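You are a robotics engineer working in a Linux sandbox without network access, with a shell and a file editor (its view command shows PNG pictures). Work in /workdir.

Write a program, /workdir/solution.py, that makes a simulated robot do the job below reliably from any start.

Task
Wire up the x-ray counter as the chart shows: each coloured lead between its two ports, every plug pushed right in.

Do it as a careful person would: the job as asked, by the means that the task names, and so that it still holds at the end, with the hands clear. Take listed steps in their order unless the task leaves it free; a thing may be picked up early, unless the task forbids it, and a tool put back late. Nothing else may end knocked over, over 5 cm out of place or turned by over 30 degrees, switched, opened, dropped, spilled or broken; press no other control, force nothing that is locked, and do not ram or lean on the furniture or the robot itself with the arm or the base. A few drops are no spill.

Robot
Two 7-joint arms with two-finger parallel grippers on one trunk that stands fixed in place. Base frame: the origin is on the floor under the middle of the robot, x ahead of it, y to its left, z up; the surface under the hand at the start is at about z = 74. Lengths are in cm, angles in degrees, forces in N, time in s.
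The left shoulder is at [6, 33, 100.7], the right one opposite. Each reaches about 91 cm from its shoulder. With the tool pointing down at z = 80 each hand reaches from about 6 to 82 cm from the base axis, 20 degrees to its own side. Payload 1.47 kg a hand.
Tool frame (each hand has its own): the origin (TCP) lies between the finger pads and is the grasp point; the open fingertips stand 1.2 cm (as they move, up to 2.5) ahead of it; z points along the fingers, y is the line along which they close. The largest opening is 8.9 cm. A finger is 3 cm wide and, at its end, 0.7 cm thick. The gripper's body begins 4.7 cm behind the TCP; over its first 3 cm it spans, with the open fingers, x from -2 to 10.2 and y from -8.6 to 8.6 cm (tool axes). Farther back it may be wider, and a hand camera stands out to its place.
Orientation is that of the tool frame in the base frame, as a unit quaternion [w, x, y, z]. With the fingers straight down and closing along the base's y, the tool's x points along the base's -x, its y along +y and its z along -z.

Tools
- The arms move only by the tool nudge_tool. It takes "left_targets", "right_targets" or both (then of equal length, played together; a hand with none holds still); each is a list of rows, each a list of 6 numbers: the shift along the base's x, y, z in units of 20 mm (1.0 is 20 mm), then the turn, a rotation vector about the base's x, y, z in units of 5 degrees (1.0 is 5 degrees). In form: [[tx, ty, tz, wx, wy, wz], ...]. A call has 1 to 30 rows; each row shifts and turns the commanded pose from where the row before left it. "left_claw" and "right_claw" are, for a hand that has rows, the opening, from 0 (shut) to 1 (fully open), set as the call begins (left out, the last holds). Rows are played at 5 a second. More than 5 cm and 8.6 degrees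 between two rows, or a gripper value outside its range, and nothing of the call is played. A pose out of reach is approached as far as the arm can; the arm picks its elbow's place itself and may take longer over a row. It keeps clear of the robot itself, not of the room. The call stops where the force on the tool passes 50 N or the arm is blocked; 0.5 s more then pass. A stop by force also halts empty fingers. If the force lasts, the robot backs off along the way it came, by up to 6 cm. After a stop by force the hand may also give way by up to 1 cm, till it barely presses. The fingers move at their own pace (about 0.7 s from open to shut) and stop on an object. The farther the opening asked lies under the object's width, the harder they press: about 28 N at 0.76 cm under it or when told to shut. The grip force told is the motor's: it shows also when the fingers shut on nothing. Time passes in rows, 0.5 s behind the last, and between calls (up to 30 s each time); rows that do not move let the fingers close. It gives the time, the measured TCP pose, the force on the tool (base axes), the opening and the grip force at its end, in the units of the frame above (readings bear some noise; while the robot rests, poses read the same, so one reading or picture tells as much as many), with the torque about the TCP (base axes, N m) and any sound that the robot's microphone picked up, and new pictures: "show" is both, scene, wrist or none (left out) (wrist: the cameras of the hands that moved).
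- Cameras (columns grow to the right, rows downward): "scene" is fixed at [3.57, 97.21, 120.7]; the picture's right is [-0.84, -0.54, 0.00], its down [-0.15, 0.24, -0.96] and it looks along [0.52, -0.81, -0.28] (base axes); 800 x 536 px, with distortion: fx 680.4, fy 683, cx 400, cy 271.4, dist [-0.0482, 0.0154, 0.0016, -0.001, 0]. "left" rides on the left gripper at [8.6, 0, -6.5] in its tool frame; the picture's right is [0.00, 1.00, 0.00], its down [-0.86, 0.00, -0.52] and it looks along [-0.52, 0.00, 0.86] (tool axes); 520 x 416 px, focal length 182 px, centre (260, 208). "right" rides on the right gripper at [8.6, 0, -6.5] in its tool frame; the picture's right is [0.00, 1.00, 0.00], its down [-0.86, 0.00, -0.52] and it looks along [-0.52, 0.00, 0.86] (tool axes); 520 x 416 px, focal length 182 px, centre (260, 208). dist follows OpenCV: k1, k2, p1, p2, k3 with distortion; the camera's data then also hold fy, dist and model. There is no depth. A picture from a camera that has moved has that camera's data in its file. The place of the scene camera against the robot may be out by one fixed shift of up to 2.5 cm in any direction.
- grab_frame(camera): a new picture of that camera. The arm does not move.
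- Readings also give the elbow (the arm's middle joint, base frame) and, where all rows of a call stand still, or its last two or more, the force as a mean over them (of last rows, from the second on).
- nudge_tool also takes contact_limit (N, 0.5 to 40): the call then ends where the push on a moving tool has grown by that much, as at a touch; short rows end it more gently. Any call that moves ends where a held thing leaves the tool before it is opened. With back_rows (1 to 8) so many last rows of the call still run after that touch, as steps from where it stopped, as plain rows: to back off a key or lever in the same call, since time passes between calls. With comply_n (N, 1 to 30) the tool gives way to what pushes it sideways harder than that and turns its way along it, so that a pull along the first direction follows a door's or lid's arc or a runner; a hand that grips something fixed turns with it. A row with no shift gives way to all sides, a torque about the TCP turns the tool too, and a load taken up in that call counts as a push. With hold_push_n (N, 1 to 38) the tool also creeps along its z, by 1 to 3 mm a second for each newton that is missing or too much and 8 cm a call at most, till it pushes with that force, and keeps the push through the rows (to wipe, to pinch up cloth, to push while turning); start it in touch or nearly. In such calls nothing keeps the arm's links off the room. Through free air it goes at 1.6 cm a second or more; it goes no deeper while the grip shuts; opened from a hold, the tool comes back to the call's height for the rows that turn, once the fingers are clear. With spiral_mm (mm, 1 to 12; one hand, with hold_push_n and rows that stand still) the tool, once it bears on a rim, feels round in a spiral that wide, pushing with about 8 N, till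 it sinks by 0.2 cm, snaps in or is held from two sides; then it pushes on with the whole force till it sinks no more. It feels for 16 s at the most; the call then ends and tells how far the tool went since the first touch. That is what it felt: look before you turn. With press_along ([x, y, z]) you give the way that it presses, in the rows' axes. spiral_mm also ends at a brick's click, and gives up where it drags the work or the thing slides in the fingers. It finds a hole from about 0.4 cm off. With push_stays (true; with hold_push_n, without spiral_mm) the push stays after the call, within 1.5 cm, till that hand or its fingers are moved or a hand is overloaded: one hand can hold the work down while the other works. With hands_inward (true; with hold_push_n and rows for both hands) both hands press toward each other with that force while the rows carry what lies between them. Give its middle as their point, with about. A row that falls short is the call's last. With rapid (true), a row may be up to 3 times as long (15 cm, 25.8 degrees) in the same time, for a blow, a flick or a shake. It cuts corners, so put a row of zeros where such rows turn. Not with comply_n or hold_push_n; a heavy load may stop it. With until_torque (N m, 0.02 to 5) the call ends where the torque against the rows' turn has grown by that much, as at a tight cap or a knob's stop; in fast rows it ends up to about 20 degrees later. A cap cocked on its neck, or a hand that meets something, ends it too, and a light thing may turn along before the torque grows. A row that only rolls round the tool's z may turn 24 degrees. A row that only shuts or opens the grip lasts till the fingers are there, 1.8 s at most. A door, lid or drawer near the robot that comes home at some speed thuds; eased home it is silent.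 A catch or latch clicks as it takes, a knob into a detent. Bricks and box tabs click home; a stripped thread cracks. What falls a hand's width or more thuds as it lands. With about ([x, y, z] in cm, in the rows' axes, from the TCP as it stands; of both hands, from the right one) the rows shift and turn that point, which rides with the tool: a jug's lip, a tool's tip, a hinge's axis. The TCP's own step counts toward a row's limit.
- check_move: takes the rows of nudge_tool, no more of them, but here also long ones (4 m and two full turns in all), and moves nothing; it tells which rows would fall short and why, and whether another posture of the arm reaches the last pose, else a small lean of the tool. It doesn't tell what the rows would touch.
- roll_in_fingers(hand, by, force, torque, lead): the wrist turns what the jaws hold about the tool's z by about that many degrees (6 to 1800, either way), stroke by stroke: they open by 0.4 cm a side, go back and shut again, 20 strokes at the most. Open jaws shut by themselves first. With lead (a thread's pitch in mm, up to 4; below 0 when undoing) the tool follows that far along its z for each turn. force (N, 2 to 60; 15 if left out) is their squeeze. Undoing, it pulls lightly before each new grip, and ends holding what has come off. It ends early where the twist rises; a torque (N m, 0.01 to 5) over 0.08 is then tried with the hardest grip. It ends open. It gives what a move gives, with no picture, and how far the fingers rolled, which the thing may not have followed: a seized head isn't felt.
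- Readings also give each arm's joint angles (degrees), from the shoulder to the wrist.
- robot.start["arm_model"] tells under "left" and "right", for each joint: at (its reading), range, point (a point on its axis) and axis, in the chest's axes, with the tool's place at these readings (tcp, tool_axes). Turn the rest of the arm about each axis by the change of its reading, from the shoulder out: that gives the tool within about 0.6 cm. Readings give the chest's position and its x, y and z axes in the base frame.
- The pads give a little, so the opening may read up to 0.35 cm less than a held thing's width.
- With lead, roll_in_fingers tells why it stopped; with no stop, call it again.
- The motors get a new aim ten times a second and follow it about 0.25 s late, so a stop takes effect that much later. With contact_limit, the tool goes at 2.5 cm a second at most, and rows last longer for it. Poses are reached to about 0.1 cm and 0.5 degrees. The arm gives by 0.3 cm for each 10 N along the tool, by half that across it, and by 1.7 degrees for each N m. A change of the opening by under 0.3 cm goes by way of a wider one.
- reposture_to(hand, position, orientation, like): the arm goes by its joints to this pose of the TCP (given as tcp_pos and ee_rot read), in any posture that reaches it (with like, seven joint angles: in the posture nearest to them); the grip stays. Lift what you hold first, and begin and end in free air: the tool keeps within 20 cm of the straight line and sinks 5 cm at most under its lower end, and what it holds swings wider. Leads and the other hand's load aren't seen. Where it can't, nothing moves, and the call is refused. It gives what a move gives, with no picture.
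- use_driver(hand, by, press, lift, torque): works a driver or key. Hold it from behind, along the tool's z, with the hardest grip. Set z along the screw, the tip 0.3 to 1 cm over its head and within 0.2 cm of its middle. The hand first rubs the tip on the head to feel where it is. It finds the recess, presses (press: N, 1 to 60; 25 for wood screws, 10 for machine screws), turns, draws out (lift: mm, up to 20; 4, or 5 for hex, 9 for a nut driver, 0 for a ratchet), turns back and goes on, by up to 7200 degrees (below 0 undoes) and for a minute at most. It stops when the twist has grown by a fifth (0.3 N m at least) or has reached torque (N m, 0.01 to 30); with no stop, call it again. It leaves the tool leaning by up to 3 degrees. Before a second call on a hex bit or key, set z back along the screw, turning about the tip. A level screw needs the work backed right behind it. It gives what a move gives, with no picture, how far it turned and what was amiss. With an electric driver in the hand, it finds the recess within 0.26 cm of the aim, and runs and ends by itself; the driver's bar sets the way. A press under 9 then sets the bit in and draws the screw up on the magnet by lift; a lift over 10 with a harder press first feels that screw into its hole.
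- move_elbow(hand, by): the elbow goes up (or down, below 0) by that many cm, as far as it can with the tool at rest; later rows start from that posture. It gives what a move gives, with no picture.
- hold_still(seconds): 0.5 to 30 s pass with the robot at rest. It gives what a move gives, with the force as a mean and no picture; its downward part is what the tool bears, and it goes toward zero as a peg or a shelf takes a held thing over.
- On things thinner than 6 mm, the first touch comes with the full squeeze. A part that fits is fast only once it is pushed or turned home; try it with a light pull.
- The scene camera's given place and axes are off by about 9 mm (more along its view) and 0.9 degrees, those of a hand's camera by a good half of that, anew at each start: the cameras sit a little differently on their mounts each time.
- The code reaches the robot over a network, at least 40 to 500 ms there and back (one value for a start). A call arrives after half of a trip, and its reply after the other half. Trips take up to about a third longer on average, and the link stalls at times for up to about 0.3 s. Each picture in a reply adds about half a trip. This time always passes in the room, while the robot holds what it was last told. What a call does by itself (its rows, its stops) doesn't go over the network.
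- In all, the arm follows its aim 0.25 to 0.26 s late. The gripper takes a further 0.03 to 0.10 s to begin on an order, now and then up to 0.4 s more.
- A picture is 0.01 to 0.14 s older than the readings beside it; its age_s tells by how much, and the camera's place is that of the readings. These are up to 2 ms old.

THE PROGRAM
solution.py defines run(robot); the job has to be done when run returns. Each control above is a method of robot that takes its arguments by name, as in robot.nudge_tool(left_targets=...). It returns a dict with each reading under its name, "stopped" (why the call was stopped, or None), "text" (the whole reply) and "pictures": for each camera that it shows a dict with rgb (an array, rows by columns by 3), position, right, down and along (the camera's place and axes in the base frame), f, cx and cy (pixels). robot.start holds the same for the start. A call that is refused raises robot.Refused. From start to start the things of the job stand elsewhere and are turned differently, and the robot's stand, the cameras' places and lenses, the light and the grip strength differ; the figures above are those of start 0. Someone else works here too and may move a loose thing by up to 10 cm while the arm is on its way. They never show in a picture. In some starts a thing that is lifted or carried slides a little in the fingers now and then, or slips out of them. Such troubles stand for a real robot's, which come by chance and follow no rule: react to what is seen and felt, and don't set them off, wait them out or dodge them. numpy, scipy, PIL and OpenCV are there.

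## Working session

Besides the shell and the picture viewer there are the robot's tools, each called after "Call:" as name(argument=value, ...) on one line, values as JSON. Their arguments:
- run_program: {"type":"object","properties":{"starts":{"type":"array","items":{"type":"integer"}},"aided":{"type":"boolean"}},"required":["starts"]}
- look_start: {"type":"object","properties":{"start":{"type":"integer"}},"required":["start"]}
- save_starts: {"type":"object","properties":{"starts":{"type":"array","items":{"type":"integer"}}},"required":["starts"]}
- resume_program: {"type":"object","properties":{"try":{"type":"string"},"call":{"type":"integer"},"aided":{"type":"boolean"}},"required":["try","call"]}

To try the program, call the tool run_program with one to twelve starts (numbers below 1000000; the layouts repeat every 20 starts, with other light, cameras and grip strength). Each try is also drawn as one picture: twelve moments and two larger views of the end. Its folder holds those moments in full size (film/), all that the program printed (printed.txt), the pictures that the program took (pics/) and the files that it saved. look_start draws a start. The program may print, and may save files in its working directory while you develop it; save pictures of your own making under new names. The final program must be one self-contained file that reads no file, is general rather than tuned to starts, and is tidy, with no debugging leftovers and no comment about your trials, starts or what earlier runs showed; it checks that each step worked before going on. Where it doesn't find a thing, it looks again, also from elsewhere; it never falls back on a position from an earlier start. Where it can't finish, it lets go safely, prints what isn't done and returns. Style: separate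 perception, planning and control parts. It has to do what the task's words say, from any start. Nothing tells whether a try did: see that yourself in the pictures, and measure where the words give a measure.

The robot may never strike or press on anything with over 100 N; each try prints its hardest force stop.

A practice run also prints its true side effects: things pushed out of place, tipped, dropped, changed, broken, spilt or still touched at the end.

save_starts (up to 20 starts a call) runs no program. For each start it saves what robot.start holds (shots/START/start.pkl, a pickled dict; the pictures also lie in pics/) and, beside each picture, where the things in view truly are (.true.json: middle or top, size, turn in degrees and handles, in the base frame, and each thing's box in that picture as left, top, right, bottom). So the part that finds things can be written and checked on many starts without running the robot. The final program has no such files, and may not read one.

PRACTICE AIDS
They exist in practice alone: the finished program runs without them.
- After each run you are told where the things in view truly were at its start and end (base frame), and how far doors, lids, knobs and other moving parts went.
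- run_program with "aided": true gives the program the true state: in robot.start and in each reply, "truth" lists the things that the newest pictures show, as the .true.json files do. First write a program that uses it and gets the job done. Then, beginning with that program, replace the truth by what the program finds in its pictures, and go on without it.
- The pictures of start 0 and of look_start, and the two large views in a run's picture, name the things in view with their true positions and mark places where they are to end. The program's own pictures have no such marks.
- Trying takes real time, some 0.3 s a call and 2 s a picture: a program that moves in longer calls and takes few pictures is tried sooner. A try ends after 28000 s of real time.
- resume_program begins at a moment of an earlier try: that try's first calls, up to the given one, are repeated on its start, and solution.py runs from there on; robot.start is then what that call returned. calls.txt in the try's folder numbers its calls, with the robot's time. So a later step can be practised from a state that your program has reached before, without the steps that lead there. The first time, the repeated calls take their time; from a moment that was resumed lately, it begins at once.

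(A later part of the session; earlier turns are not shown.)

Call:
run_program(starts=[22,23,25,26,27,28,30,31,32,33,34,35], aided=true)

```text
start 22: the program ran to its end; ended at 646 s after 234 calls; force stops 0; side effects: none; picture: runs/012_start22/film.png
truly, at the start (base frame, cm): red lead middle [34.7, 9.0, 75.1]; red plug middle [34.7, 30.3, 75.5], turned 0.0 degrees; red plug middle [34.7, -12.3, 75.5], turned 0.0 degrees; green lead middle [27.3, 2.0, 75.1]; green plug middle [27.3, 31.8, 75.5], turned 1.0 degrees; green plug middle [27.3, -27.8, 75.5], turned 0.0 degrees; blue lead middle [38.4, -4.0, 75.1]; blue plug middle [38.4, 14.3, 75.5], turned 0.0 degrees; blue plug middle [38.4, -22.3, 75.5], turned 0.0 degrees; yellow lead middle [31.0, -1.0, 75.1]; yellow plug middle [31.0, 17.3, 75.5], turned 180.0 degrees; yellow plug middle [31.0, -19.3, 75.5], turned 0.0 degrees; module crate middle [50.9, -7.0, 82.8], turned -90.0 degrees; point detector middle [51.5, 23.0, 80.1], turned -90.0 degrees; counter board middle [41.5, 2.0, 75.4], turned -90.0 degrees
truly, at the end (base frame, cm): red lead middle [32.9, 14.1, 77.5]; red plug middle [44.1, 20.7, 79.8], turned -90.0 degrees; red plug middle [44.1, 5.7, 79.8], turned -90.0 degrees; green lead middle [32.0, 10.5, 76.9]; green plug middle [43.1, 25.3, 79.8], turned -88.0 degrees; green plug middle [43.1, -9.2, 79.8], turned -166.0 degrees; blue lead middle [34.3, -5.7, 77.3]; blue plug middle [43.1, -0.6, 79.8], turned -88.0 degrees; blue plug middle [43.1, -13.4, 79.8], turned 99.0 degrees; yellow lead middle [34.1, -10.4, 77.6]; yellow plug middle [43.1, -4.9, 79.8], turned -89.0 degrees; yellow plug middle [43.1, -17.7, 79.8], turned 97.0 degrees; point detector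 middle [51.6, 23.0, 80.1], turned -90.0 degrees; module crate middle [51.0, -7.0, 82.8], turned -90.0 degrees; counter board middle [41.6, 2.0, 75.4], turned -90.0 degrees
Done: all four leads are right in their ports.
sim 646.3 real 1312 grip 28.3

start 23: the program ran to its end; ended at 646 s after 224 calls; force stops 0; side effects: none; picture: runs/012_start23/film.png
truly, at the start (base frame, cm): red lead middle [39.7, 9.0, 75.1]; red plug middle [39.7, 30.3, 75.5], turned 0.0 degrees; red plug middle [39.7, -12.3, 75.5], turned 0.0 degrees; green lead middle [32.3, 2.0, 75.1]; green plug middle [32.3, 31.8, 75.5], turned 1.0 degrees; green plug middle [32.3, -27.8, 75.5], turned 0.0 degrees; blue lead middle [43.4, -4.0, 75.1]; blue plug middle [43.4, 14.3, 75.5], turned 0.0 degrees; blue plug middle [43.4, -22.3, 75.5], turned 0.0 degrees; yellow lead middle [36.0, -1.0, 75.1]; yellow plug middle [36.0, 17.3, 75.5], turned 180.0 degrees; yellow plug middle [36.0, -19.3, 75.5], turned 0.0 degrees; point detector middle [56.5, 23.0, 80.1], turned -90.0 degrees; module crate middle [55.9, -7.0, 82.8], turned -90.0 degrees; counter board middle [46.5, 2.0, 75.4], turned -90.0 degrees
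truly, at the end (base frame, cm): red lead middle [37.9, 13.8, 77.7]; red plug middle [49.2, 20.7, 79.8], turned -90.0 degrees; red plug middle [49.1, 5.8, 79.8], turned -90.0 degrees; green lead middle [36.7, 10.4, 76.9]; green plug middle [48.2, 25.3, 79.8], turned -85.0 degrees; green plug middle [48.1, -9.1, 79.8], turned 111.0 degrees; blue lead middle [39.1, -6.2, 77.3]; blue plug middle [48.1, -0.6, 79.8], turned -88.0 degrees; blue plug middle [48.1, -13.3, 79.8], turned 96.0 degrees; yellow lead middle [39.0, -10.3, 77.7]; yellow plug middle [48.1, -4.8, 79.8], turned -88.0 degrees; yellow plug middle [48.1, -17.6, 79.8], turned 114.0 degrees; point detector middle [56.7, 23.0, 80.1], turned -90.0 degrees; module crate middle [56.0, -7.0, 82.8], turned -90.0 degrees; counter board middle [46.6, 2.0, 75.4], turned -90.0 degrees; wiring chart middle [78.2, 34.5, 87.3], turned -92.0 degrees
Done: all four leads are right in their ports.
sim 646.2 real 1283 grip 27.6

start 25: the program ran to its end; ended at 1021 s after 310 calls; force stops 0; side effects: none; picture: runs/012_start25/film.png
truly, at the start (base frame, cm): red lead middle [39.7, 14.0, 75.1]; red plug middle [39.7, 35.3, 75.5], turned 0.0 degrees; red plug middle [39.7, -7.3, 75.5], turned 0.0 degrees; green lead middle [32.3, 7.0, 75.1]; green plug middle [32.3, 36.8, 75.5], turned 1.0 degrees; green plug middle [32.3, -22.8, 75.5], turned 0.0 degrees; blue lead middle [43.4, 1.0, 75.1]; blue plug middle [43.4, 19.3, 75.5], turned 0.0 degrees; blue plug middle [43.4, -17.3, 75.5], turned 0.0 degrees; yellow lead middle [36.0, 4.0, 75.1]; yellow plug middle [36.0, 22.3, 75.5], turned 180.0 degrees; yellow plug middle [36.0, -14.3, 75.5], turned 0.0 degrees; module crate middle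 [55.9, -2.0, 82.8], turned -90.0 degrees; counter board middle [46.5, 7.0, 75.4], turned -90.0 degrees; point detector middle [56.5, 28.0, 80.1], turned -90.0 degrees
truly, at the end (base frame, cm): red lead middle [38.7, 20.5, 77.7]; red plug middle [49.1, 25.7, 79.8], turned -90.0 degrees; red plug middle [49.1, 10.8, 79.8], turned -91.0 degrees; green lead middle [35.0, 12.9, 76.9]; green plug middle [48.1, 30.3, 79.8], turned -87.0 degrees; green plug middle [48.0, -4.1, 79.8], turned 113.0 degrees; blue lead middle [38.7, 2.4, 78.0]; blue plug middle [48.0, 4.4, 79.8], turned 89.0 degrees; blue plug middle [46.1, -7.5, 75.5], turned 43.0 degrees; yellow lead middle [39.0, -5.2, 77.4]; yellow plug middle [47.9, 0.2, 79.6], turned -64.0 degrees; yellow plug middle [48.0, -12.6, 79.8], turned 110.0 degrees; point detector middle [56.6, 28.0, 80.1], turned -90.0 degrees; module crate middle [56.0, -2.0, 82.8], turned -90.0 degrees; counter board middle [46.6, 7.0, 75.4], turned -90.0 degrees; wiring chart middle [78.7, 42.2, 87.3], turned -91.0 degrees
Trying again: there is no room to grasp the blue plug.
Trying again: there is no room to grasp the blue plug.
Trying again: the blue plug is not where it was.
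Trying again: there is no room to grasp the blue plug.
Trying again: the fingers did not shut on the blue cable alone.
Trying again: there is no room to grasp the blue plug.
Trying again: there is no room to grasp the blue plug.
Not done: the blue lead is not right in AMPLIFIER OUT.
sim 1020.6 real 1801 grip 27.7

start 26: the program ran to its end; ended at 698 s after 228 calls; force stops 0; side effects: none; picture: runs/012_start26/film.png
truly, at the start (base frame, cm): red lead middle [34.7, 9.0, 75.1]; red plug middle [34.7, 30.3, 75.5], turned 0.0 degrees; red plug middle [34.7, -12.3, 75.5], turned 0.0 degrees; green lead middle [27.3, 2.0, 75.1]; green plug middle [27.3, 31.8, 75.5], turned 1.0 degrees; green plug middle [27.3, -27.8, 75.5], turned 0.0 degrees; blue lead middle [38.4, -4.0, 75.1]; blue plug middle [38.4, 14.3, 75.5], turned 0.0 degrees; blue plug middle [38.4, -22.3, 75.5], turned 0.0 degrees; yellow lead middle [31.0, -1.0, 75.1]; yellow plug middle [31.0, 17.3, 75.5], turned 180.0 degrees; yellow plug middle [31.0, -19.3, 75.5], turned 0.0 degrees; module crate middle [50.9, -7.0, 82.8], turned -90.0 degrees; point detector middle [51.5, 23.0, 80.1], turned -90.0 degrees
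truly, at the end (base frame, cm): red lead middle [32.8, 13.7, 77.8]; red plug middle [44.1, 20.7, 79.8], turned -90.0 degrees; red plug middle [44.0, 5.8, 79.8], turned -90.0 degrees; green lead middle [31.7, 10.6, 76.9]; green plug middle [43.1, 25.4, 79.8], turned -89.0 degrees; green plug middle [43.1, -9.1, 79.8], turned 104.0 degrees; blue lead middle [34.3, -5.6, 77.3]; blue plug middle [43.1, -0.6, 79.8], turned -84.0 degrees; blue plug middle [43.1, -13.3, 79.8], turned 96.0 degrees; yellow lead middle [34.1, -10.3, 77.6]; yellow plug middle [43.1, -4.8, 79.8], turned -89.0 degrees; yellow plug middle [43.1, -17.6, 79.8], turned 106.0 degrees; point detector middle [51.6, 23.0, 80.1], turned -90.0 degrees; module crate middle [51.0, -7.0, 82.8], turned -90.0 degrees; counter board middle [41.6, 2.0, 75.4], turned -90.0 degrees
Done: all four leads are right in their ports.
sim 697.7 real 1358 grip 22.8

start 27: the program ran to its end; ended at 645 s after 228 calls; force stops 0; side effects: none; picture: runs/012_start27/film.png
truly, at the start (base frame, cm): red lead middle [36.0, 8.2, 75.1]; red plug middle [34.9, 29.4, 75.5], turned 3.0 degrees; red plug middle [37.1, -13.1, 75.5], turned 3.0 degrees; green lead middle [29.0, 0.8, 75.1]; green plug middle [27.5, 30.5, 75.5], turned 5.0 degrees; green plug middle [30.5, -29.0, 75.5], turned 3.0 degrees; blue lead middle [40.4, -4.6, 75.1]; blue plug middle [39.4, 13.6, 75.5], turned 3.0 degrees; blue plug middle [41.3, -22.9, 75.5], turned 3.0 degrees; yellow lead middle [32.9, -2.0, 75.1]; yellow plug middle [31.9, 16.2, 75.5], turned -177.0 degrees; yellow plug middle [33.8, -20.3, 75.5], turned 3.0 degrees; module crate middle [53.0, -7.0, 82.8], turned -87.0 degrees; point detector middle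 [52.1, 23.0, 80.1], turned -87.0 degrees; counter board middle [43.2, 1.5, 75.4], turned -87.0 degrees
truly, at the end (base frame, cm): red lead middle [33.9, 13.1, 77.5]; red plug middle [44.8, 20.4, 79.8], turned -88.0 degrees; red plug middle [45.6, 5.4, 79.8], turned -88.0 degrees; green lead middle [32.9, 9.1, 76.8]; green plug middle [43.5, 24.9, 79.8], turned -81.0 degrees; green plug middle [45.3, -9.5, 79.8], turned 100.0 degrees; blue lead middle [36.2, -6.9, 77.3]; blue plug middle [44.9, -1.0, 79.8], turned -84.0 degrees; blue plug middle [45.5, -13.7, 79.8], turned 101.0 degrees; yellow lead middle [36.3, -11.2, 77.7]; yellow plug middle [45.1, -5.2, 79.8], turned -87.0 degrees; yellow plug middle [45.8, -18.0, 79.8], turned 112.0 degrees; point detector middle [52.2, 23.0, 80.1], turned -87.0 degrees; module crate middle [53.1, -7.0, 82.8], turned -87.0 degrees; counter board middle [43.2, 1.5, 75.4], turned -87.0 degrees
Trying again: the fingers met something beside the yellow plug.
Done: all four leads are right in their ports.
sim 644.7 real 1334 grip 21.8

start 28: the program ran to its end; ended at 664 s after 246 calls; force stops 0; side effects: none; picture: runs/012_start28/film.png
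truly, at the start (base frame, cm): red lead middle [38.7, 8.5, 75.1]; red plug middle [38.1, 29.8, 75.5], turned 2.0 degrees; red plug middle [39.4, -12.8, 75.5], turned 2.0 degrees; green lead middle [31.6, 1.2, 75.1]; green plug middle [30.7, 31.0, 75.5], turned 4.0 degrees; green plug middle [32.5, -28.5, 75.5], turned 2.0 degrees; blue lead middle [42.8, -4.4, 75.1]; blue plug middle [42.3, 13.9, 75.5], turned 2.0 degrees; blue plug middle [43.4, -22.7, 75.5], turned 2.0 degrees; yellow lead middle [35.4, -1.7, 75.1]; yellow plug middle [34.8, 16.6, 75.5], turned -179.0 degrees; yellow plug middle [35.9, -19.9, 75.5], turned 2.0 degrees; module crate middle [55.4, -7.0, 82.8], turned -88.0 degrees; point detector middle [55.1, 23.0, 80.1], turned -88.0 degrees
truly, at the end (base frame, cm): red lead middle [36.8, 13.1, 77.9]; red plug middle [47.8, 20.4, 79.8], turned 92.0 degrees; red plug middle [48.2, 5.5, 79.8], turned -87.0 degrees; green lead middle [35.5, 9.7, 76.9]; green plug middle [46.6, 25.0, 79.8], turned -94.0 degrees; green plug middle [47.6, -9.4, 79.8], turned 118.0 degrees; blue lead middle [38.8, -6.2, 77.3]; blue plug middle [47.4, -0.9, 79.8], turned -88.0 degrees; blue plug middle [47.8, -13.6, 79.8], turned 105.0 degrees; yellow lead middle [38.7, -11.0, 77.6]; yellow plug middle [47.5, -5.1, 79.8], turned -87.0 degrees; yellow plug middle [47.9, -17.9, 79.8], turned 98.0 degrees; point detector middle [55.2, 23.0, 80.1], turned -88.0 degrees; module crate middle [55.5, -7.0, 82.8], turned -88.0 degrees; counter board middle [45.8, 1.7, 75.4], turned -88.0 degrees; wiring chart middle [77.4, 38.7, 87.3], turned -88.0 degrees
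Done: all four leads are right in their ports.
sim 664.4 real 1373 grip 28.3

start 30: the program ran to its end; ended at 965 s after 286 calls; force stops 0; side effects: none; picture: runs/012_start30/film.png
truly, at the start (base frame, cm): red lead middle [34.7, 9.0, 75.1]; red plug middle [34.7, 30.3, 75.5], turned 0.0 degrees; red plug middle [34.7, -12.3, 75.5], turned 0.0 degrees; green lead middle [27.3, 2.0, 75.1]; green plug middle [27.3, 31.8, 75.5], turned 1.0 degrees; green plug middle [27.3, -27.8, 75.5], turned 0.0 degrees; blue lead middle [38.4, -4.0, 75.1]; blue plug middle [38.4, 14.3, 75.5], turned 0.0 degrees; blue plug middle [38.4, -22.3, 75.5], turned 0.0 degrees; yellow lead middle [31.0, -1.0, 75.1]; yellow plug middle [31.0, 17.3, 75.5], turned 180.0 degrees; yellow plug middle [31.0, -19.3, 75.5], turned 0.0 degrees; module crate middle [50.9, -7.0, 82.8], turned -90.0 degrees; point detector middle [51.5, 23.0, 80.1], turned -90.0 degrees; counter board middle [41.5, 2.0, 75.4], turned -90.0 degrees
truly, at the end (base frame, cm): red lead middle [32.9, 12.9, 77.6]; red plug middle [44.2, 20.8, 79.8], turned -90.0 degrees; red plug middle [44.1, 5.8, 79.8], turned -90.0 degrees; green lead middle [31.3, 10.0, 76.6]; green plug middle [43.2, 25.4, 79.8], turned -86.0 degrees; green plug middle [43.0, -9.1, 79.7], turned 105.0 degrees; blue lead middle [34.5, -1.9, 76.7]; blue plug middle [43.0, -0.6, 79.7], turned 85.0 degrees; blue plug middle [40.6, -13.9, 75.5], turned -146.0 degrees; yellow lead middle [34.4, -9.6, 77.3]; yellow plug middle [43.0, -4.8, 79.6], turned -72.0 degrees; yellow plug middle [43.1, -17.6, 79.8], turned 134.0 degrees; point detector middle [51.7, 23.1, 80.1], turned -90.0 degrees; module crate middle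 [51.0, -7.0, 82.8], turned -90.0 degrees; counter board middle [41.6, 2.0, 75.4], turned -90.0 degrees
Trying again: there is no room to grasp the blue plug.
Trying again: there is no room to pinch the blue cable.
Trying again: there is no room to grasp the blue plug.
Trying again: there is no room to pinch the blue cable.
Trying again: there is no room to grasp the blue plug.
Trying again: there is no room to grasp the blue plug.
Trying again: the fingers did not shut on the blue cable alone.
Trying again: the fingers did not shut on the blue cable alone.
Trying again: there is no room to grasp the blue plug.
Trying again: the fingers did not shut on the blue cable alone.
Trying again: there is no room to grasp the blue plug.
Trying again: the fingers did not shut on the blue cable alone.
Not done: the blue lead is not right in AMPLIFIER OUT.
sim 964.5 real 1757 grip 27.8

start 31: the program ran to its end; ended at 638 s after 222 calls; force stops 0; side effects: none; picture: runs/012_start31/film.png
truly, at the start (base frame, cm): red lead middle [44.5, 8.3, 75.1]; red plug middle [44.6, 29.6, 75.5], turned 0.0 degrees; red plug middle [44.5, -13.0, 75.5], turned 0.0 degrees; green lead middle [37.1, 1.3, 75.1]; green plug middle [37.2, 31.1, 75.5], turned 2.0 degrees; green plug middle [37.0, -28.4, 75.5], turned 0.0 degrees; blue lead middle [48.2, -4.7, 75.1]; blue plug middle [48.2, 13.6, 75.5], turned 0.0 degrees; blue plug middle [48.1, -23.0, 75.5], turned 0.0 degrees; yellow lead middle [40.8, -1.7, 75.1]; yellow plug middle [40.8, 16.6, 75.5], turned 179.0 degrees; yellow plug middle [40.8, -20.0, 75.5], turned 0.0 degrees; point detector middle [61.4, 22.3, 80.1], turned -90.0 degrees; counter board middle [51.3, 1.3, 75.4], turned -90.0 degrees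; module crate middle [60.7, -7.7, 82.8], turned -90.0 degrees
truly, at the end (base frame, cm): red lead middle [42.6, 13.2, 77.6]; red plug middle [53.9, 20.0, 79.8], turned -90.0 degrees; red plug middle [53.9, 5.0, 79.8], turned -90.0 degrees; green lead middle [41.6, 9.8, 77.0]; green plug middle [52.9, 24.6, 79.9], turned -99.0 degrees; green plug middle [52.8, -9.9, 79.8], turned 164.0 degrees; blue lead middle [44.1, -6.3, 77.3]; blue plug middle [52.8, -1.4, 79.8], turned 83.0 degrees; blue plug middle [52.8, -14.1, 79.8], turned 94.0 degrees; yellow lead middle [43.8, -11.1, 77.6]; yellow plug middle [52.8, -5.6, 79.8], turned -89.0 degrees; yellow plug middle [52.8, -18.4, 79.8], turned 114.0 degrees; point detector middle [61.4, 22.3, 80.1], turned -90.0 degrees; module crate middle [60.8, -7.7, 82.8], turned -90.0 degrees; counter board middle [51.4, 1.3, 75.4], turned -90.0 degrees
Done: all four leads are right in their ports.
sim 637.7 real 1212 grip 27.8

start 32: the program ran to its end; ended at 900 s after 290 calls; force stops 0; side effects: none; picture: runs/012_start32/film.png
truly, at the start (base frame, cm): red lead middle [34.7, 9.0, 75.1]; red plug middle [34.7, 30.3, 75.5], turned 0.0 degrees; red plug middle [34.7, -12.3, 75.5], turned 0.0 degrees; green lead middle [27.3, 2.0, 75.1]; green plug middle [27.3, 31.8, 75.5], turned 1.0 degrees; green plug middle [27.3, -27.8, 75.5], turned 0.0 degrees; blue lead middle [38.4, -4.0, 75.1]; blue plug middle [38.4, 14.3, 75.5], turned 0.0 degrees; blue plug middle [38.4, -22.3, 75.5], turned 0.0 degrees; yellow lead middle [31.0, -1.0, 75.1]; yellow plug middle [31.0, 17.3, 75.5], turned 180.0 degrees; yellow plug middle [31.0, -19.3, 75.5], turned 0.0 degrees; point detector middle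 [51.5, 23.0, 80.1], turned -90.0 degrees; module crate middle [50.9, -7.0, 82.8], turned -90.0 degrees; counter board middle [41.5, 2.0, 75.4], turned -90.0 degrees
truly, at the end (base frame, cm): red lead middle [33.0, 13.7, 77.8]; red plug middle [44.3, 20.7, 79.8], turned 91.0 degrees; red plug middle [44.1, 5.8, 79.8], turned 89.0 degrees; green lead middle [31.6, 10.2, 76.9]; green plug middle [43.2, 25.3, 79.8], turned -97.0 degrees; green plug middle [43.1, -9.1, 79.8], turned 130.0 degrees; blue lead middle [34.3, -5.5, 77.3]; blue plug middle [43.1, -0.6, 79.8], turned -86.0 degrees; blue plug middle [43.1, -13.3, 79.7], turned 102.0 degrees; yellow lead middle [34.1, -10.4, 77.7]; yellow plug middle [43.1, -4.8, 79.8], turned -92.0 degrees; yellow plug middle [43.1, -17.6, 79.8], turned 92.0 degrees; point detector middle [51.8, 23.0, 80.1], turned -90.0 degrees; module crate middle [51.0, -7.0, 82.8], turned -90.0 degrees; counter board middle [41.6, 2.0, 75.4], turned -90.0 degrees
Trying again: the fingers met something beside the red plug.
Trying again: the fingers met something beside the red plug.
Done: all four leads are right in their ports.
sim 899.9 real 1685 grip 27.6

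start 33: the program ran to its end; ended at 668 s after 246 calls; force stops 0; side effects: none; picture: runs/012_start33/film.png
truly, at the start (base frame, cm): red lead middle [39.7, 4.0, 75.1]; red plug middle [39.7, 25.3, 75.5], turned 0.0 degrees; red plug middle [39.7, -17.3, 75.5], turned 0.0 degrees; green lead middle [32.3, -3.0, 75.1]; green plug middle [32.3, 26.8, 75.5], turned 1.0 degrees; green plug middle [32.3, -32.8, 75.5], turned 0.0 degrees; blue lead middle [43.4, -9.0, 75.1]; blue plug middle [43.4, 9.3, 75.5], turned 0.0 degrees; blue plug middle [43.4, -27.3, 75.5], turned 0.0 degrees; yellow lead middle [36.0, -6.0, 75.1]; yellow plug middle [36.0, 12.3, 75.5], turned 180.0 degrees; yellow plug middle [36.0, -24.3, 75.5], turned 0.0 degrees; module crate middle [55.9, -12.0, 82.8], turned -90.0 degrees; point detector middle [56.5, 18.0, 80.1], turned -90.0 degrees; counter board middle [46.5, -3.0, 75.4], turned -90.0 degrees
truly, at the end (base frame, cm): red lead middle [37.8, 8.9, 77.6]; red plug middle [49.1, 15.7, 79.8], turned -90.0 degrees; red plug middle [49.1, 0.8, 79.8], turned -90.0 degrees; green lead middle [36.9, 5.4, 76.9]; green plug middle [48.1, 20.3, 79.8], turned -89.0 degrees; green plug middle [48.1, -14.1, 79.8], turned 99.0 degrees; blue lead middle [39.2, -10.9, 77.4]; blue plug middle [48.1, -5.6, 79.8], turned -91.0 degrees; blue plug middle [48.1, -18.3, 79.8], turned 100.0 degrees; yellow lead middle [39.0, -15.3, 77.7]; yellow plug middle [48.1, -9.8, 79.8], turned -89.0 degrees; yellow plug middle [48.1, -22.6, 79.8], turned 104.0 degrees; point detector middle [56.6, 18.0, 80.1], turned -90.0 degrees; module crate middle [56.0, -12.0, 82.8], turned -90.0 degrees; counter board middle [46.6, -3.0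, 75.4], turned -90.0 degrees
Done: all four leads are right in their ports.
sim 667.8 real 1374 grip 27.5

start 34: the program ran to its end; ended at 675 s after 221 calls; force stops 0; side effects: none; picture: runs/012_start34/film.png
truly, at the start (base frame, cm): red lead middle [34.4, 8.4, 75.1]; red plug middle [34.2, 29.7, 75.5], turned 1.0 degrees; red plug middle [34.6, -12.9, 75.5], turned 1.0 degrees; green lead middle [27.1, 1.3, 75.1]; green plug middle [26.8, 31.1, 75.5], turned 2.0 degrees; green plug middle [27.4, -28.5, 75.5], turned 1.0 degrees; blue lead middle [38.2, -4.6, 75.1]; blue plug middle [38.0, 13.7, 75.5], turned 1.0 degrees; blue plug middle [38.4, -22.9, 75.5], turned 1.0 degrees; yellow lead middle [30.8, -1.7, 75.1]; yellow plug middle [30.6, 16.6, 75.5], turned -180.0 degrees; yellow plug middle [31.0, -20.0, 75.5], turned 1.0 degrees; module crate middle [50.8, -7.5, 82.8], turned -89.0 degrees; point detector middle [51.1, 22.5, 80.1], turned -89.0 degrees; counter board middle [41.3, 1.4, 75.4], turned -89.0 degrees
truly, at the end (base frame, cm): red lead middle [32.5, 13.3, 77.5]; red plug middle [43.7, 20.2, 79.8], turned -90.0 degrees; red plug middle [43.8, 5.2, 79.8], turned -90.0 degrees; green lead middle [31.8, 9.9, 77.0]; green plug middle [42.6, 24.8, 79.9], turned -105.0 degrees; green plug middle [42.9, -9.7, 79.8], turned 106.0 degrees; blue lead middle [34.2, -6.3, 77.3]; blue plug middle [42.9, -1.2, 79.8], turned -89.0 degrees; blue plug middle [43.0, -13.9, 79.8], turned 105.0 degrees; yellow lead middle [33.9, -11.0, 77.6]; yellow plug middle [42.9, -5.4, 79.8], turned -88.0 degrees; yellow plug middle [43.0, -18.2, 79.8], turned 106.0 degrees; point detector middle [51.2, 22.5, 80.1], turned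 -89.0 degrees; module crate middle [50.9, -7.5, 82.8], turned -89.0 degrees; counter board middle [41.3, 1.4, 75.4], turned -89.0 degrees
Done: all four leads are right in their ports.
sim 675.1 real 1290 grip 27.8

start 35: the program ran to its end; ended at 724 s after 261 calls; force stops 0; side effects: none; picture: runs/012_start35/film.png
truly, at the start (base frame, cm): red lead middle [34.7, 9.0, 75.1]; red plug middle [34.7, 30.3, 75.5], turned 0.0 degrees; red plug middle [34.7, -12.3, 75.5], turned 0.0 degrees; green lead middle [27.3, 2.0, 75.1]; green plug middle [27.3, 31.8, 75.5], turned 1.0 degrees; green plug middle [27.3, -27.8, 75.5], turned 0.0 degrees; blue lead middle [38.4, -4.0, 75.1]; blue plug middle [38.4, 14.3, 75.5], turned 0.0 degrees; blue plug middle [38.4, -22.3, 75.5], turned 0.0 degrees; yellow lead middle [31.0, -1.0, 75.1]; yellow plug middle [31.0, 17.3, 75.5], turned 180.0 degrees; yellow plug middle [31.0, -19.3, 75.5], turned 0.0 degrees; module crate middle [50.9, -7.0, 82.8], turned -90.0 degrees; point detector middle [51.5, 23.0, 80.1], turned -90.0 degrees; counter board middle [41.5, 2.0, 75.4], turned -90.0 degrees
truly, at the end (base frame, cm): red lead middle [33.0, 14.4, 77.4]; red plug middle [44.1, 20.7, 79.8], turned -89.0 degrees; red plug middle [44.1, 5.8, 79.8], turned -92.0 degrees; green lead middle [32.1, 10.7, 76.9]; green plug middle [43.1, 25.3, 79.9], turned -104.0 degrees; green plug middle [43.1, -9.1, 79.8], turned 131.0 degrees; blue lead middle [34.3, -5.9, 77.3]; blue plug middle [43.1, -0.6, 79.8], turned -90.0 degrees; blue plug middle [43.1, -13.3, 79.8], turned 96.0 degrees; yellow lead middle [34.2, -10.1, 77.7]; yellow plug middle [43.1, -4.8, 79.8], turned -89.0 degrees; yellow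 plug middle [43.1, -17.6, 79.8], turned 98.0 degrees; point detector middle [51.6, 23.0, 80.1], turned -90.0 degrees; module crate middle [51.0, -7.0, 82.8], turned -90.0 degrees; counter board middle [41.6, 2.0, 75.4], turned -90.0 degrees
Trying again: the blue plug has slid in the fingers.
Done: all four leads are right in their ports.
sim 723.8 real 1603 grip 27.2
```

```bash
cd /workdir && ls && wc -l src/*.py && cat dev/build.sh && cat dev/tail.py && ls runs | tail -15
```

```text
__pycache__
dev
pics
runs
shots
solution.py
src
src_009
src_011
start0
tmp
  262 src/a_geometry.py
  242 src/b_sockets.py
   51 src/c2_chart.py
  260 src/c_plugs.py
  569 src/d_plan.py
  662 src/e_control.py
 2046 total
#!/bin/sh
cd /workdir; cat src/a_geometry.py src/b_sockets.py src/c_plugs.py src/c2_chart.py src/d_plan.py src/e_control.py "$@" > solution.py; python -m py_compile solution.py


import pickle as _pk, time as _time
np.set_printoptions(precision=2, suppress=True, linewidth=200)
_S = {'n': 0, 'job': None}
def _note(*a):
    with open('log.txt', 'a') as f: print(*a, file=f)
def _loc(arm, pose):
    l = arm.rig.crate.inverse() @ pose
    return f"({l.p[0]:.2f},{l.p[1]:.2f},{l.p[2]:.2f}) y{l.yaw:.0f} p{l.pitch:.1f}"
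def _save(name, reply, arm=None):
    d = dict(reply); d['pictures'] = {c: {**p, 'rgb': cv2.imencode('.png', np.asarray(p['rgb']))[1]} for c, p in reply.get('pictures', {}).items()}
    if arm is not None and arm.rig is not None:
        d['dbg'] = dict(hand=arm.hand, error=arm.eye.error, neutral=arm.eye.neutral, mount=(arm.eye.mount.p, arm.eye.mount.R),
                        rig={k: (u.p, u.R) for k, u in arm.rig.units.items()}, seated=dict(_S['job'].progress.gaps),
                        load=arm.load and (arm.load.colour, arm.load.grip.setback, arm.load.grip.height, arm.load.grip.tilt))
    _pk.dump(d, open(name + '.pkl', 'wb'))
_play = Arm.play
def _play2(self, rows, opening=None, look=False, **o):
    r = _play(self, rows, opening, look, **o); l = self.reply; h = self.hand; _S['n'] += 1
    ex = [x[:230].replace('the force on the tool changed by as much as was asked', 'TOUCH') for x in l['text'].split('\n') if not x.startswith(('left_', 'right_', 'clock', 'chest', 'left joints', 'right joints', 'stops so far', 'hardest press'))]
    ex = [x[:x.index('TOUCH') + 5] if 'TOUCH' in x else x for x in ex]
    tag = ''
    if l.get('pictures'): tag = f"PIC {_S['n']:03d}"; _save(f"v{_S['n']:03d}", l, self)
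    a = wrist_angles(h, self.pose); p = self.rig.crate.to_local(self.pose.p) if self.rig else self.pose.p
    _note(f"  {_S['n']:3d} t{l['clock']:6.1f} {h[0]} n{len(rows):2d} p{p} a{np.round(a,1)} F{np.round(self.force,1)} w{self.opening:.2f} g{l[h+'_gripper_force']:.0f} ey{l[h+'_elbow'][1]:.0f} q{[round(x) for x in l[h+'_joint angles']]}", {k: v for k, v in o.items() if k != 'press_along'} or '', tag, ex or '')
    if l.get('pictures') and 'truth' in l and self.load:
        T = [t for t in l['truth'] if t['name'] == self.load.colour + ' plug']
        if T:
            P = self.pose @ self.load.grip.plug_in_tool; c = P.to_outer([PIN_LENGTH[self.load.colour] / 2 - 2, 0, 0])
            t = min(T, key=lambda t: np.linalg.norm(t['centre'] - c))
            _note('        truth-believed', t['centre'] - c, 'tilt', t['tilt'], 'believed pitch', round(P.pitch, 1))
    return r
Arm.play = _play2
def _trace(owner, name, show, before=None):
    f = getattr(owner, name) if not isinstance(owner, dict) else owner[name]
    def g(*a, **k):
        if before: _note('=====', name, before(*a, **k))
        try: r = f(*a, **k)
        except Hitch as e:
            _note('!!', name, 'HITCH', e); raise
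        m = show and show(r, *a, **k)
        if m: _note('#', name, m)
        return r
    if isinstance(owner, dict): owner[name] = g
    else: setattr(owner, name, g)
_G = globals()
def _arm(v): return _S['job'].arms[v.eye.hand]
def _truth(arm, colour, pose):
    T = [t for t in arm.reply.get('truth', []) if t['name'] == colour + ' plug']
    if not T: return ''
    c = pose.to_outer([PIN_LENGTH[colour] / 2 - 2, 0, 0]); t = min(T, key=lambda t: np.linalg.norm(t['centre'] - c))
    return f" T{t['centre'] - c} tilt {t['tilt']}"
_fo = fit_outline
def fit_outline(*a, **k):
    _S['fit'] = _fo(*a, **k); return _S['fit']
def _held(r, v, c, grip):
    G = Grip.between(v.tool, _S['fit'][0]); px = v.project(barrel_middle(_S['fit'][0]))[1] - v.project(barrel_middle(v.tool @ grip.plug_in_tool))[1]
    return f"{r} d {G.setback-grip.setback:.2f} {G.height-grip.height:.2f} {G.tilt-grip.tilt:.1f} px {px:.1f} agree {_S['fit'][1][0]:.2f}"
_trace(_G, 'calibrate', lambda r, eye, *a: f"{eye.hand} {eye.error} miss {r[1]:.2f} {r[0].crate.p} {r[0].crate.yaw:.2f} n {len(a[1][-1][1])}")
_trace(_G, 'find_loose_plugs', lambda r, v, rig, c, *a: r and c + ' ' + '; '.join(f"{_loc(_arm(v), p)}" for p in r))
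_trace(_G, 'fit_plug', lambda r, vs, c, g, flat: len(vs) > 1 and f"{c} flat={flat} {_loc(_arm(vs[0]), r[0])} {np.array(r[1])}" + _truth(_arm(vs[0]), c, r[0]))
_trace(_G, 'plan_grasp', lambda r, *a, **k: f"open {r.opening} sb {r.grip.setback:.2f} h {r.grip.height:.2f} tilt {r.grip.tilt:.1f} bite {r.grip.bite:.2f} roll {wrist_angles('left', r.tool)[2]:.0f} cost {r.cost:.2f}" + (f" PART {r.tool.to_local(r.parting[0].p)}" if r.parting else '') if r else 'none')
_trace(_G, 'sits_as_gripped', _held)
_trace(_G, 'port_shift', lambda r, v, rig, port, *a: f"{port} {r}")
_trace(_G, 'read_chart', lambda r, *a: f"{r}")
_trace(_G, 'find_unit', lambda r, v, ports, guess: f"{len(ports)} " + (f"{guess.to_local(r[0].p)} {r[0].yaw - guess.yaw:.1f}" if r else 'none'))
_trace(_G, 'plan_resting_place', lambda r, room, *a: _loc(room, r))
_trace(_G, 'plan_haul', lambda r, room, v, c, spots, end: f"{c} n{len(spots)} end {room.rig.crate.to_local(end)} " + (f"{_loc(room, r[0])} -> {_loc(room, r[1])}" if r else 'none'))
_trace(_G, 'plan_swing', lambda r, L, c, q, path: r != [] and f"{L.hand} {np.round(q)} -> {r and np.round(r[-1])} n{r and len(r)}")
_trace(Job, 'haul', None, lambda job, c, end: c)
_trace(Job, 'put_down', None, lambda job, arm, y: f"{y:.1f}")
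_trace(Arm, 'suit_posture', None)
_trace(_G, 'plug_gap', lambda r, v, c, s: (r is not None or _S['fit'][1][0] > 0.4) and f"{c} y{_arm(v).rig.y_of(s):.0f} gap {r if r is None else round(r, 2)} agree {_S['fit'][1][0]:.2f}" + _truth(_arm(v), c, s))
_trace(Job, 'connect', None, lambda job, e: f"{e.colour} {e.port} {e.hand} y{e.plug_y:.1f}")
_trace(Job, 'drag', None, lambda job, e, s: f"{e.colour} {e.hand} {s:.1f}")
_trace(Job, 'press_home', None, lambda job, port: port)
for _n in ('search', 'recover', 'withdraw'): _trace(Job, _n, None, lambda job: '')
_init = Job.__init__
def _init2(self, robot):
    _init(self, robot); _S['job'] = self
Job.__init__ = _init2
_run = run
def run(robot):
    t0 = _time.time()
    _run(robot)
    print('sim', max(a.reply['clock'] for a in _S['job'].arms.values()), 'real', round(_time.time() - t0), 'grip', _S.get('grip'))
_trace(Job, 'pick_up', lambda r, job, arm, *a: _S.update(grip=arm.reply[arm.hand + '_gripper_force']))
011_start33
011_start36
011_start38
012_start22
012_start23
012_start25
012_start26
012_start27
012_start28
012_start30
012_start31
012_start32
012_start33
012_start34
012_start35
```

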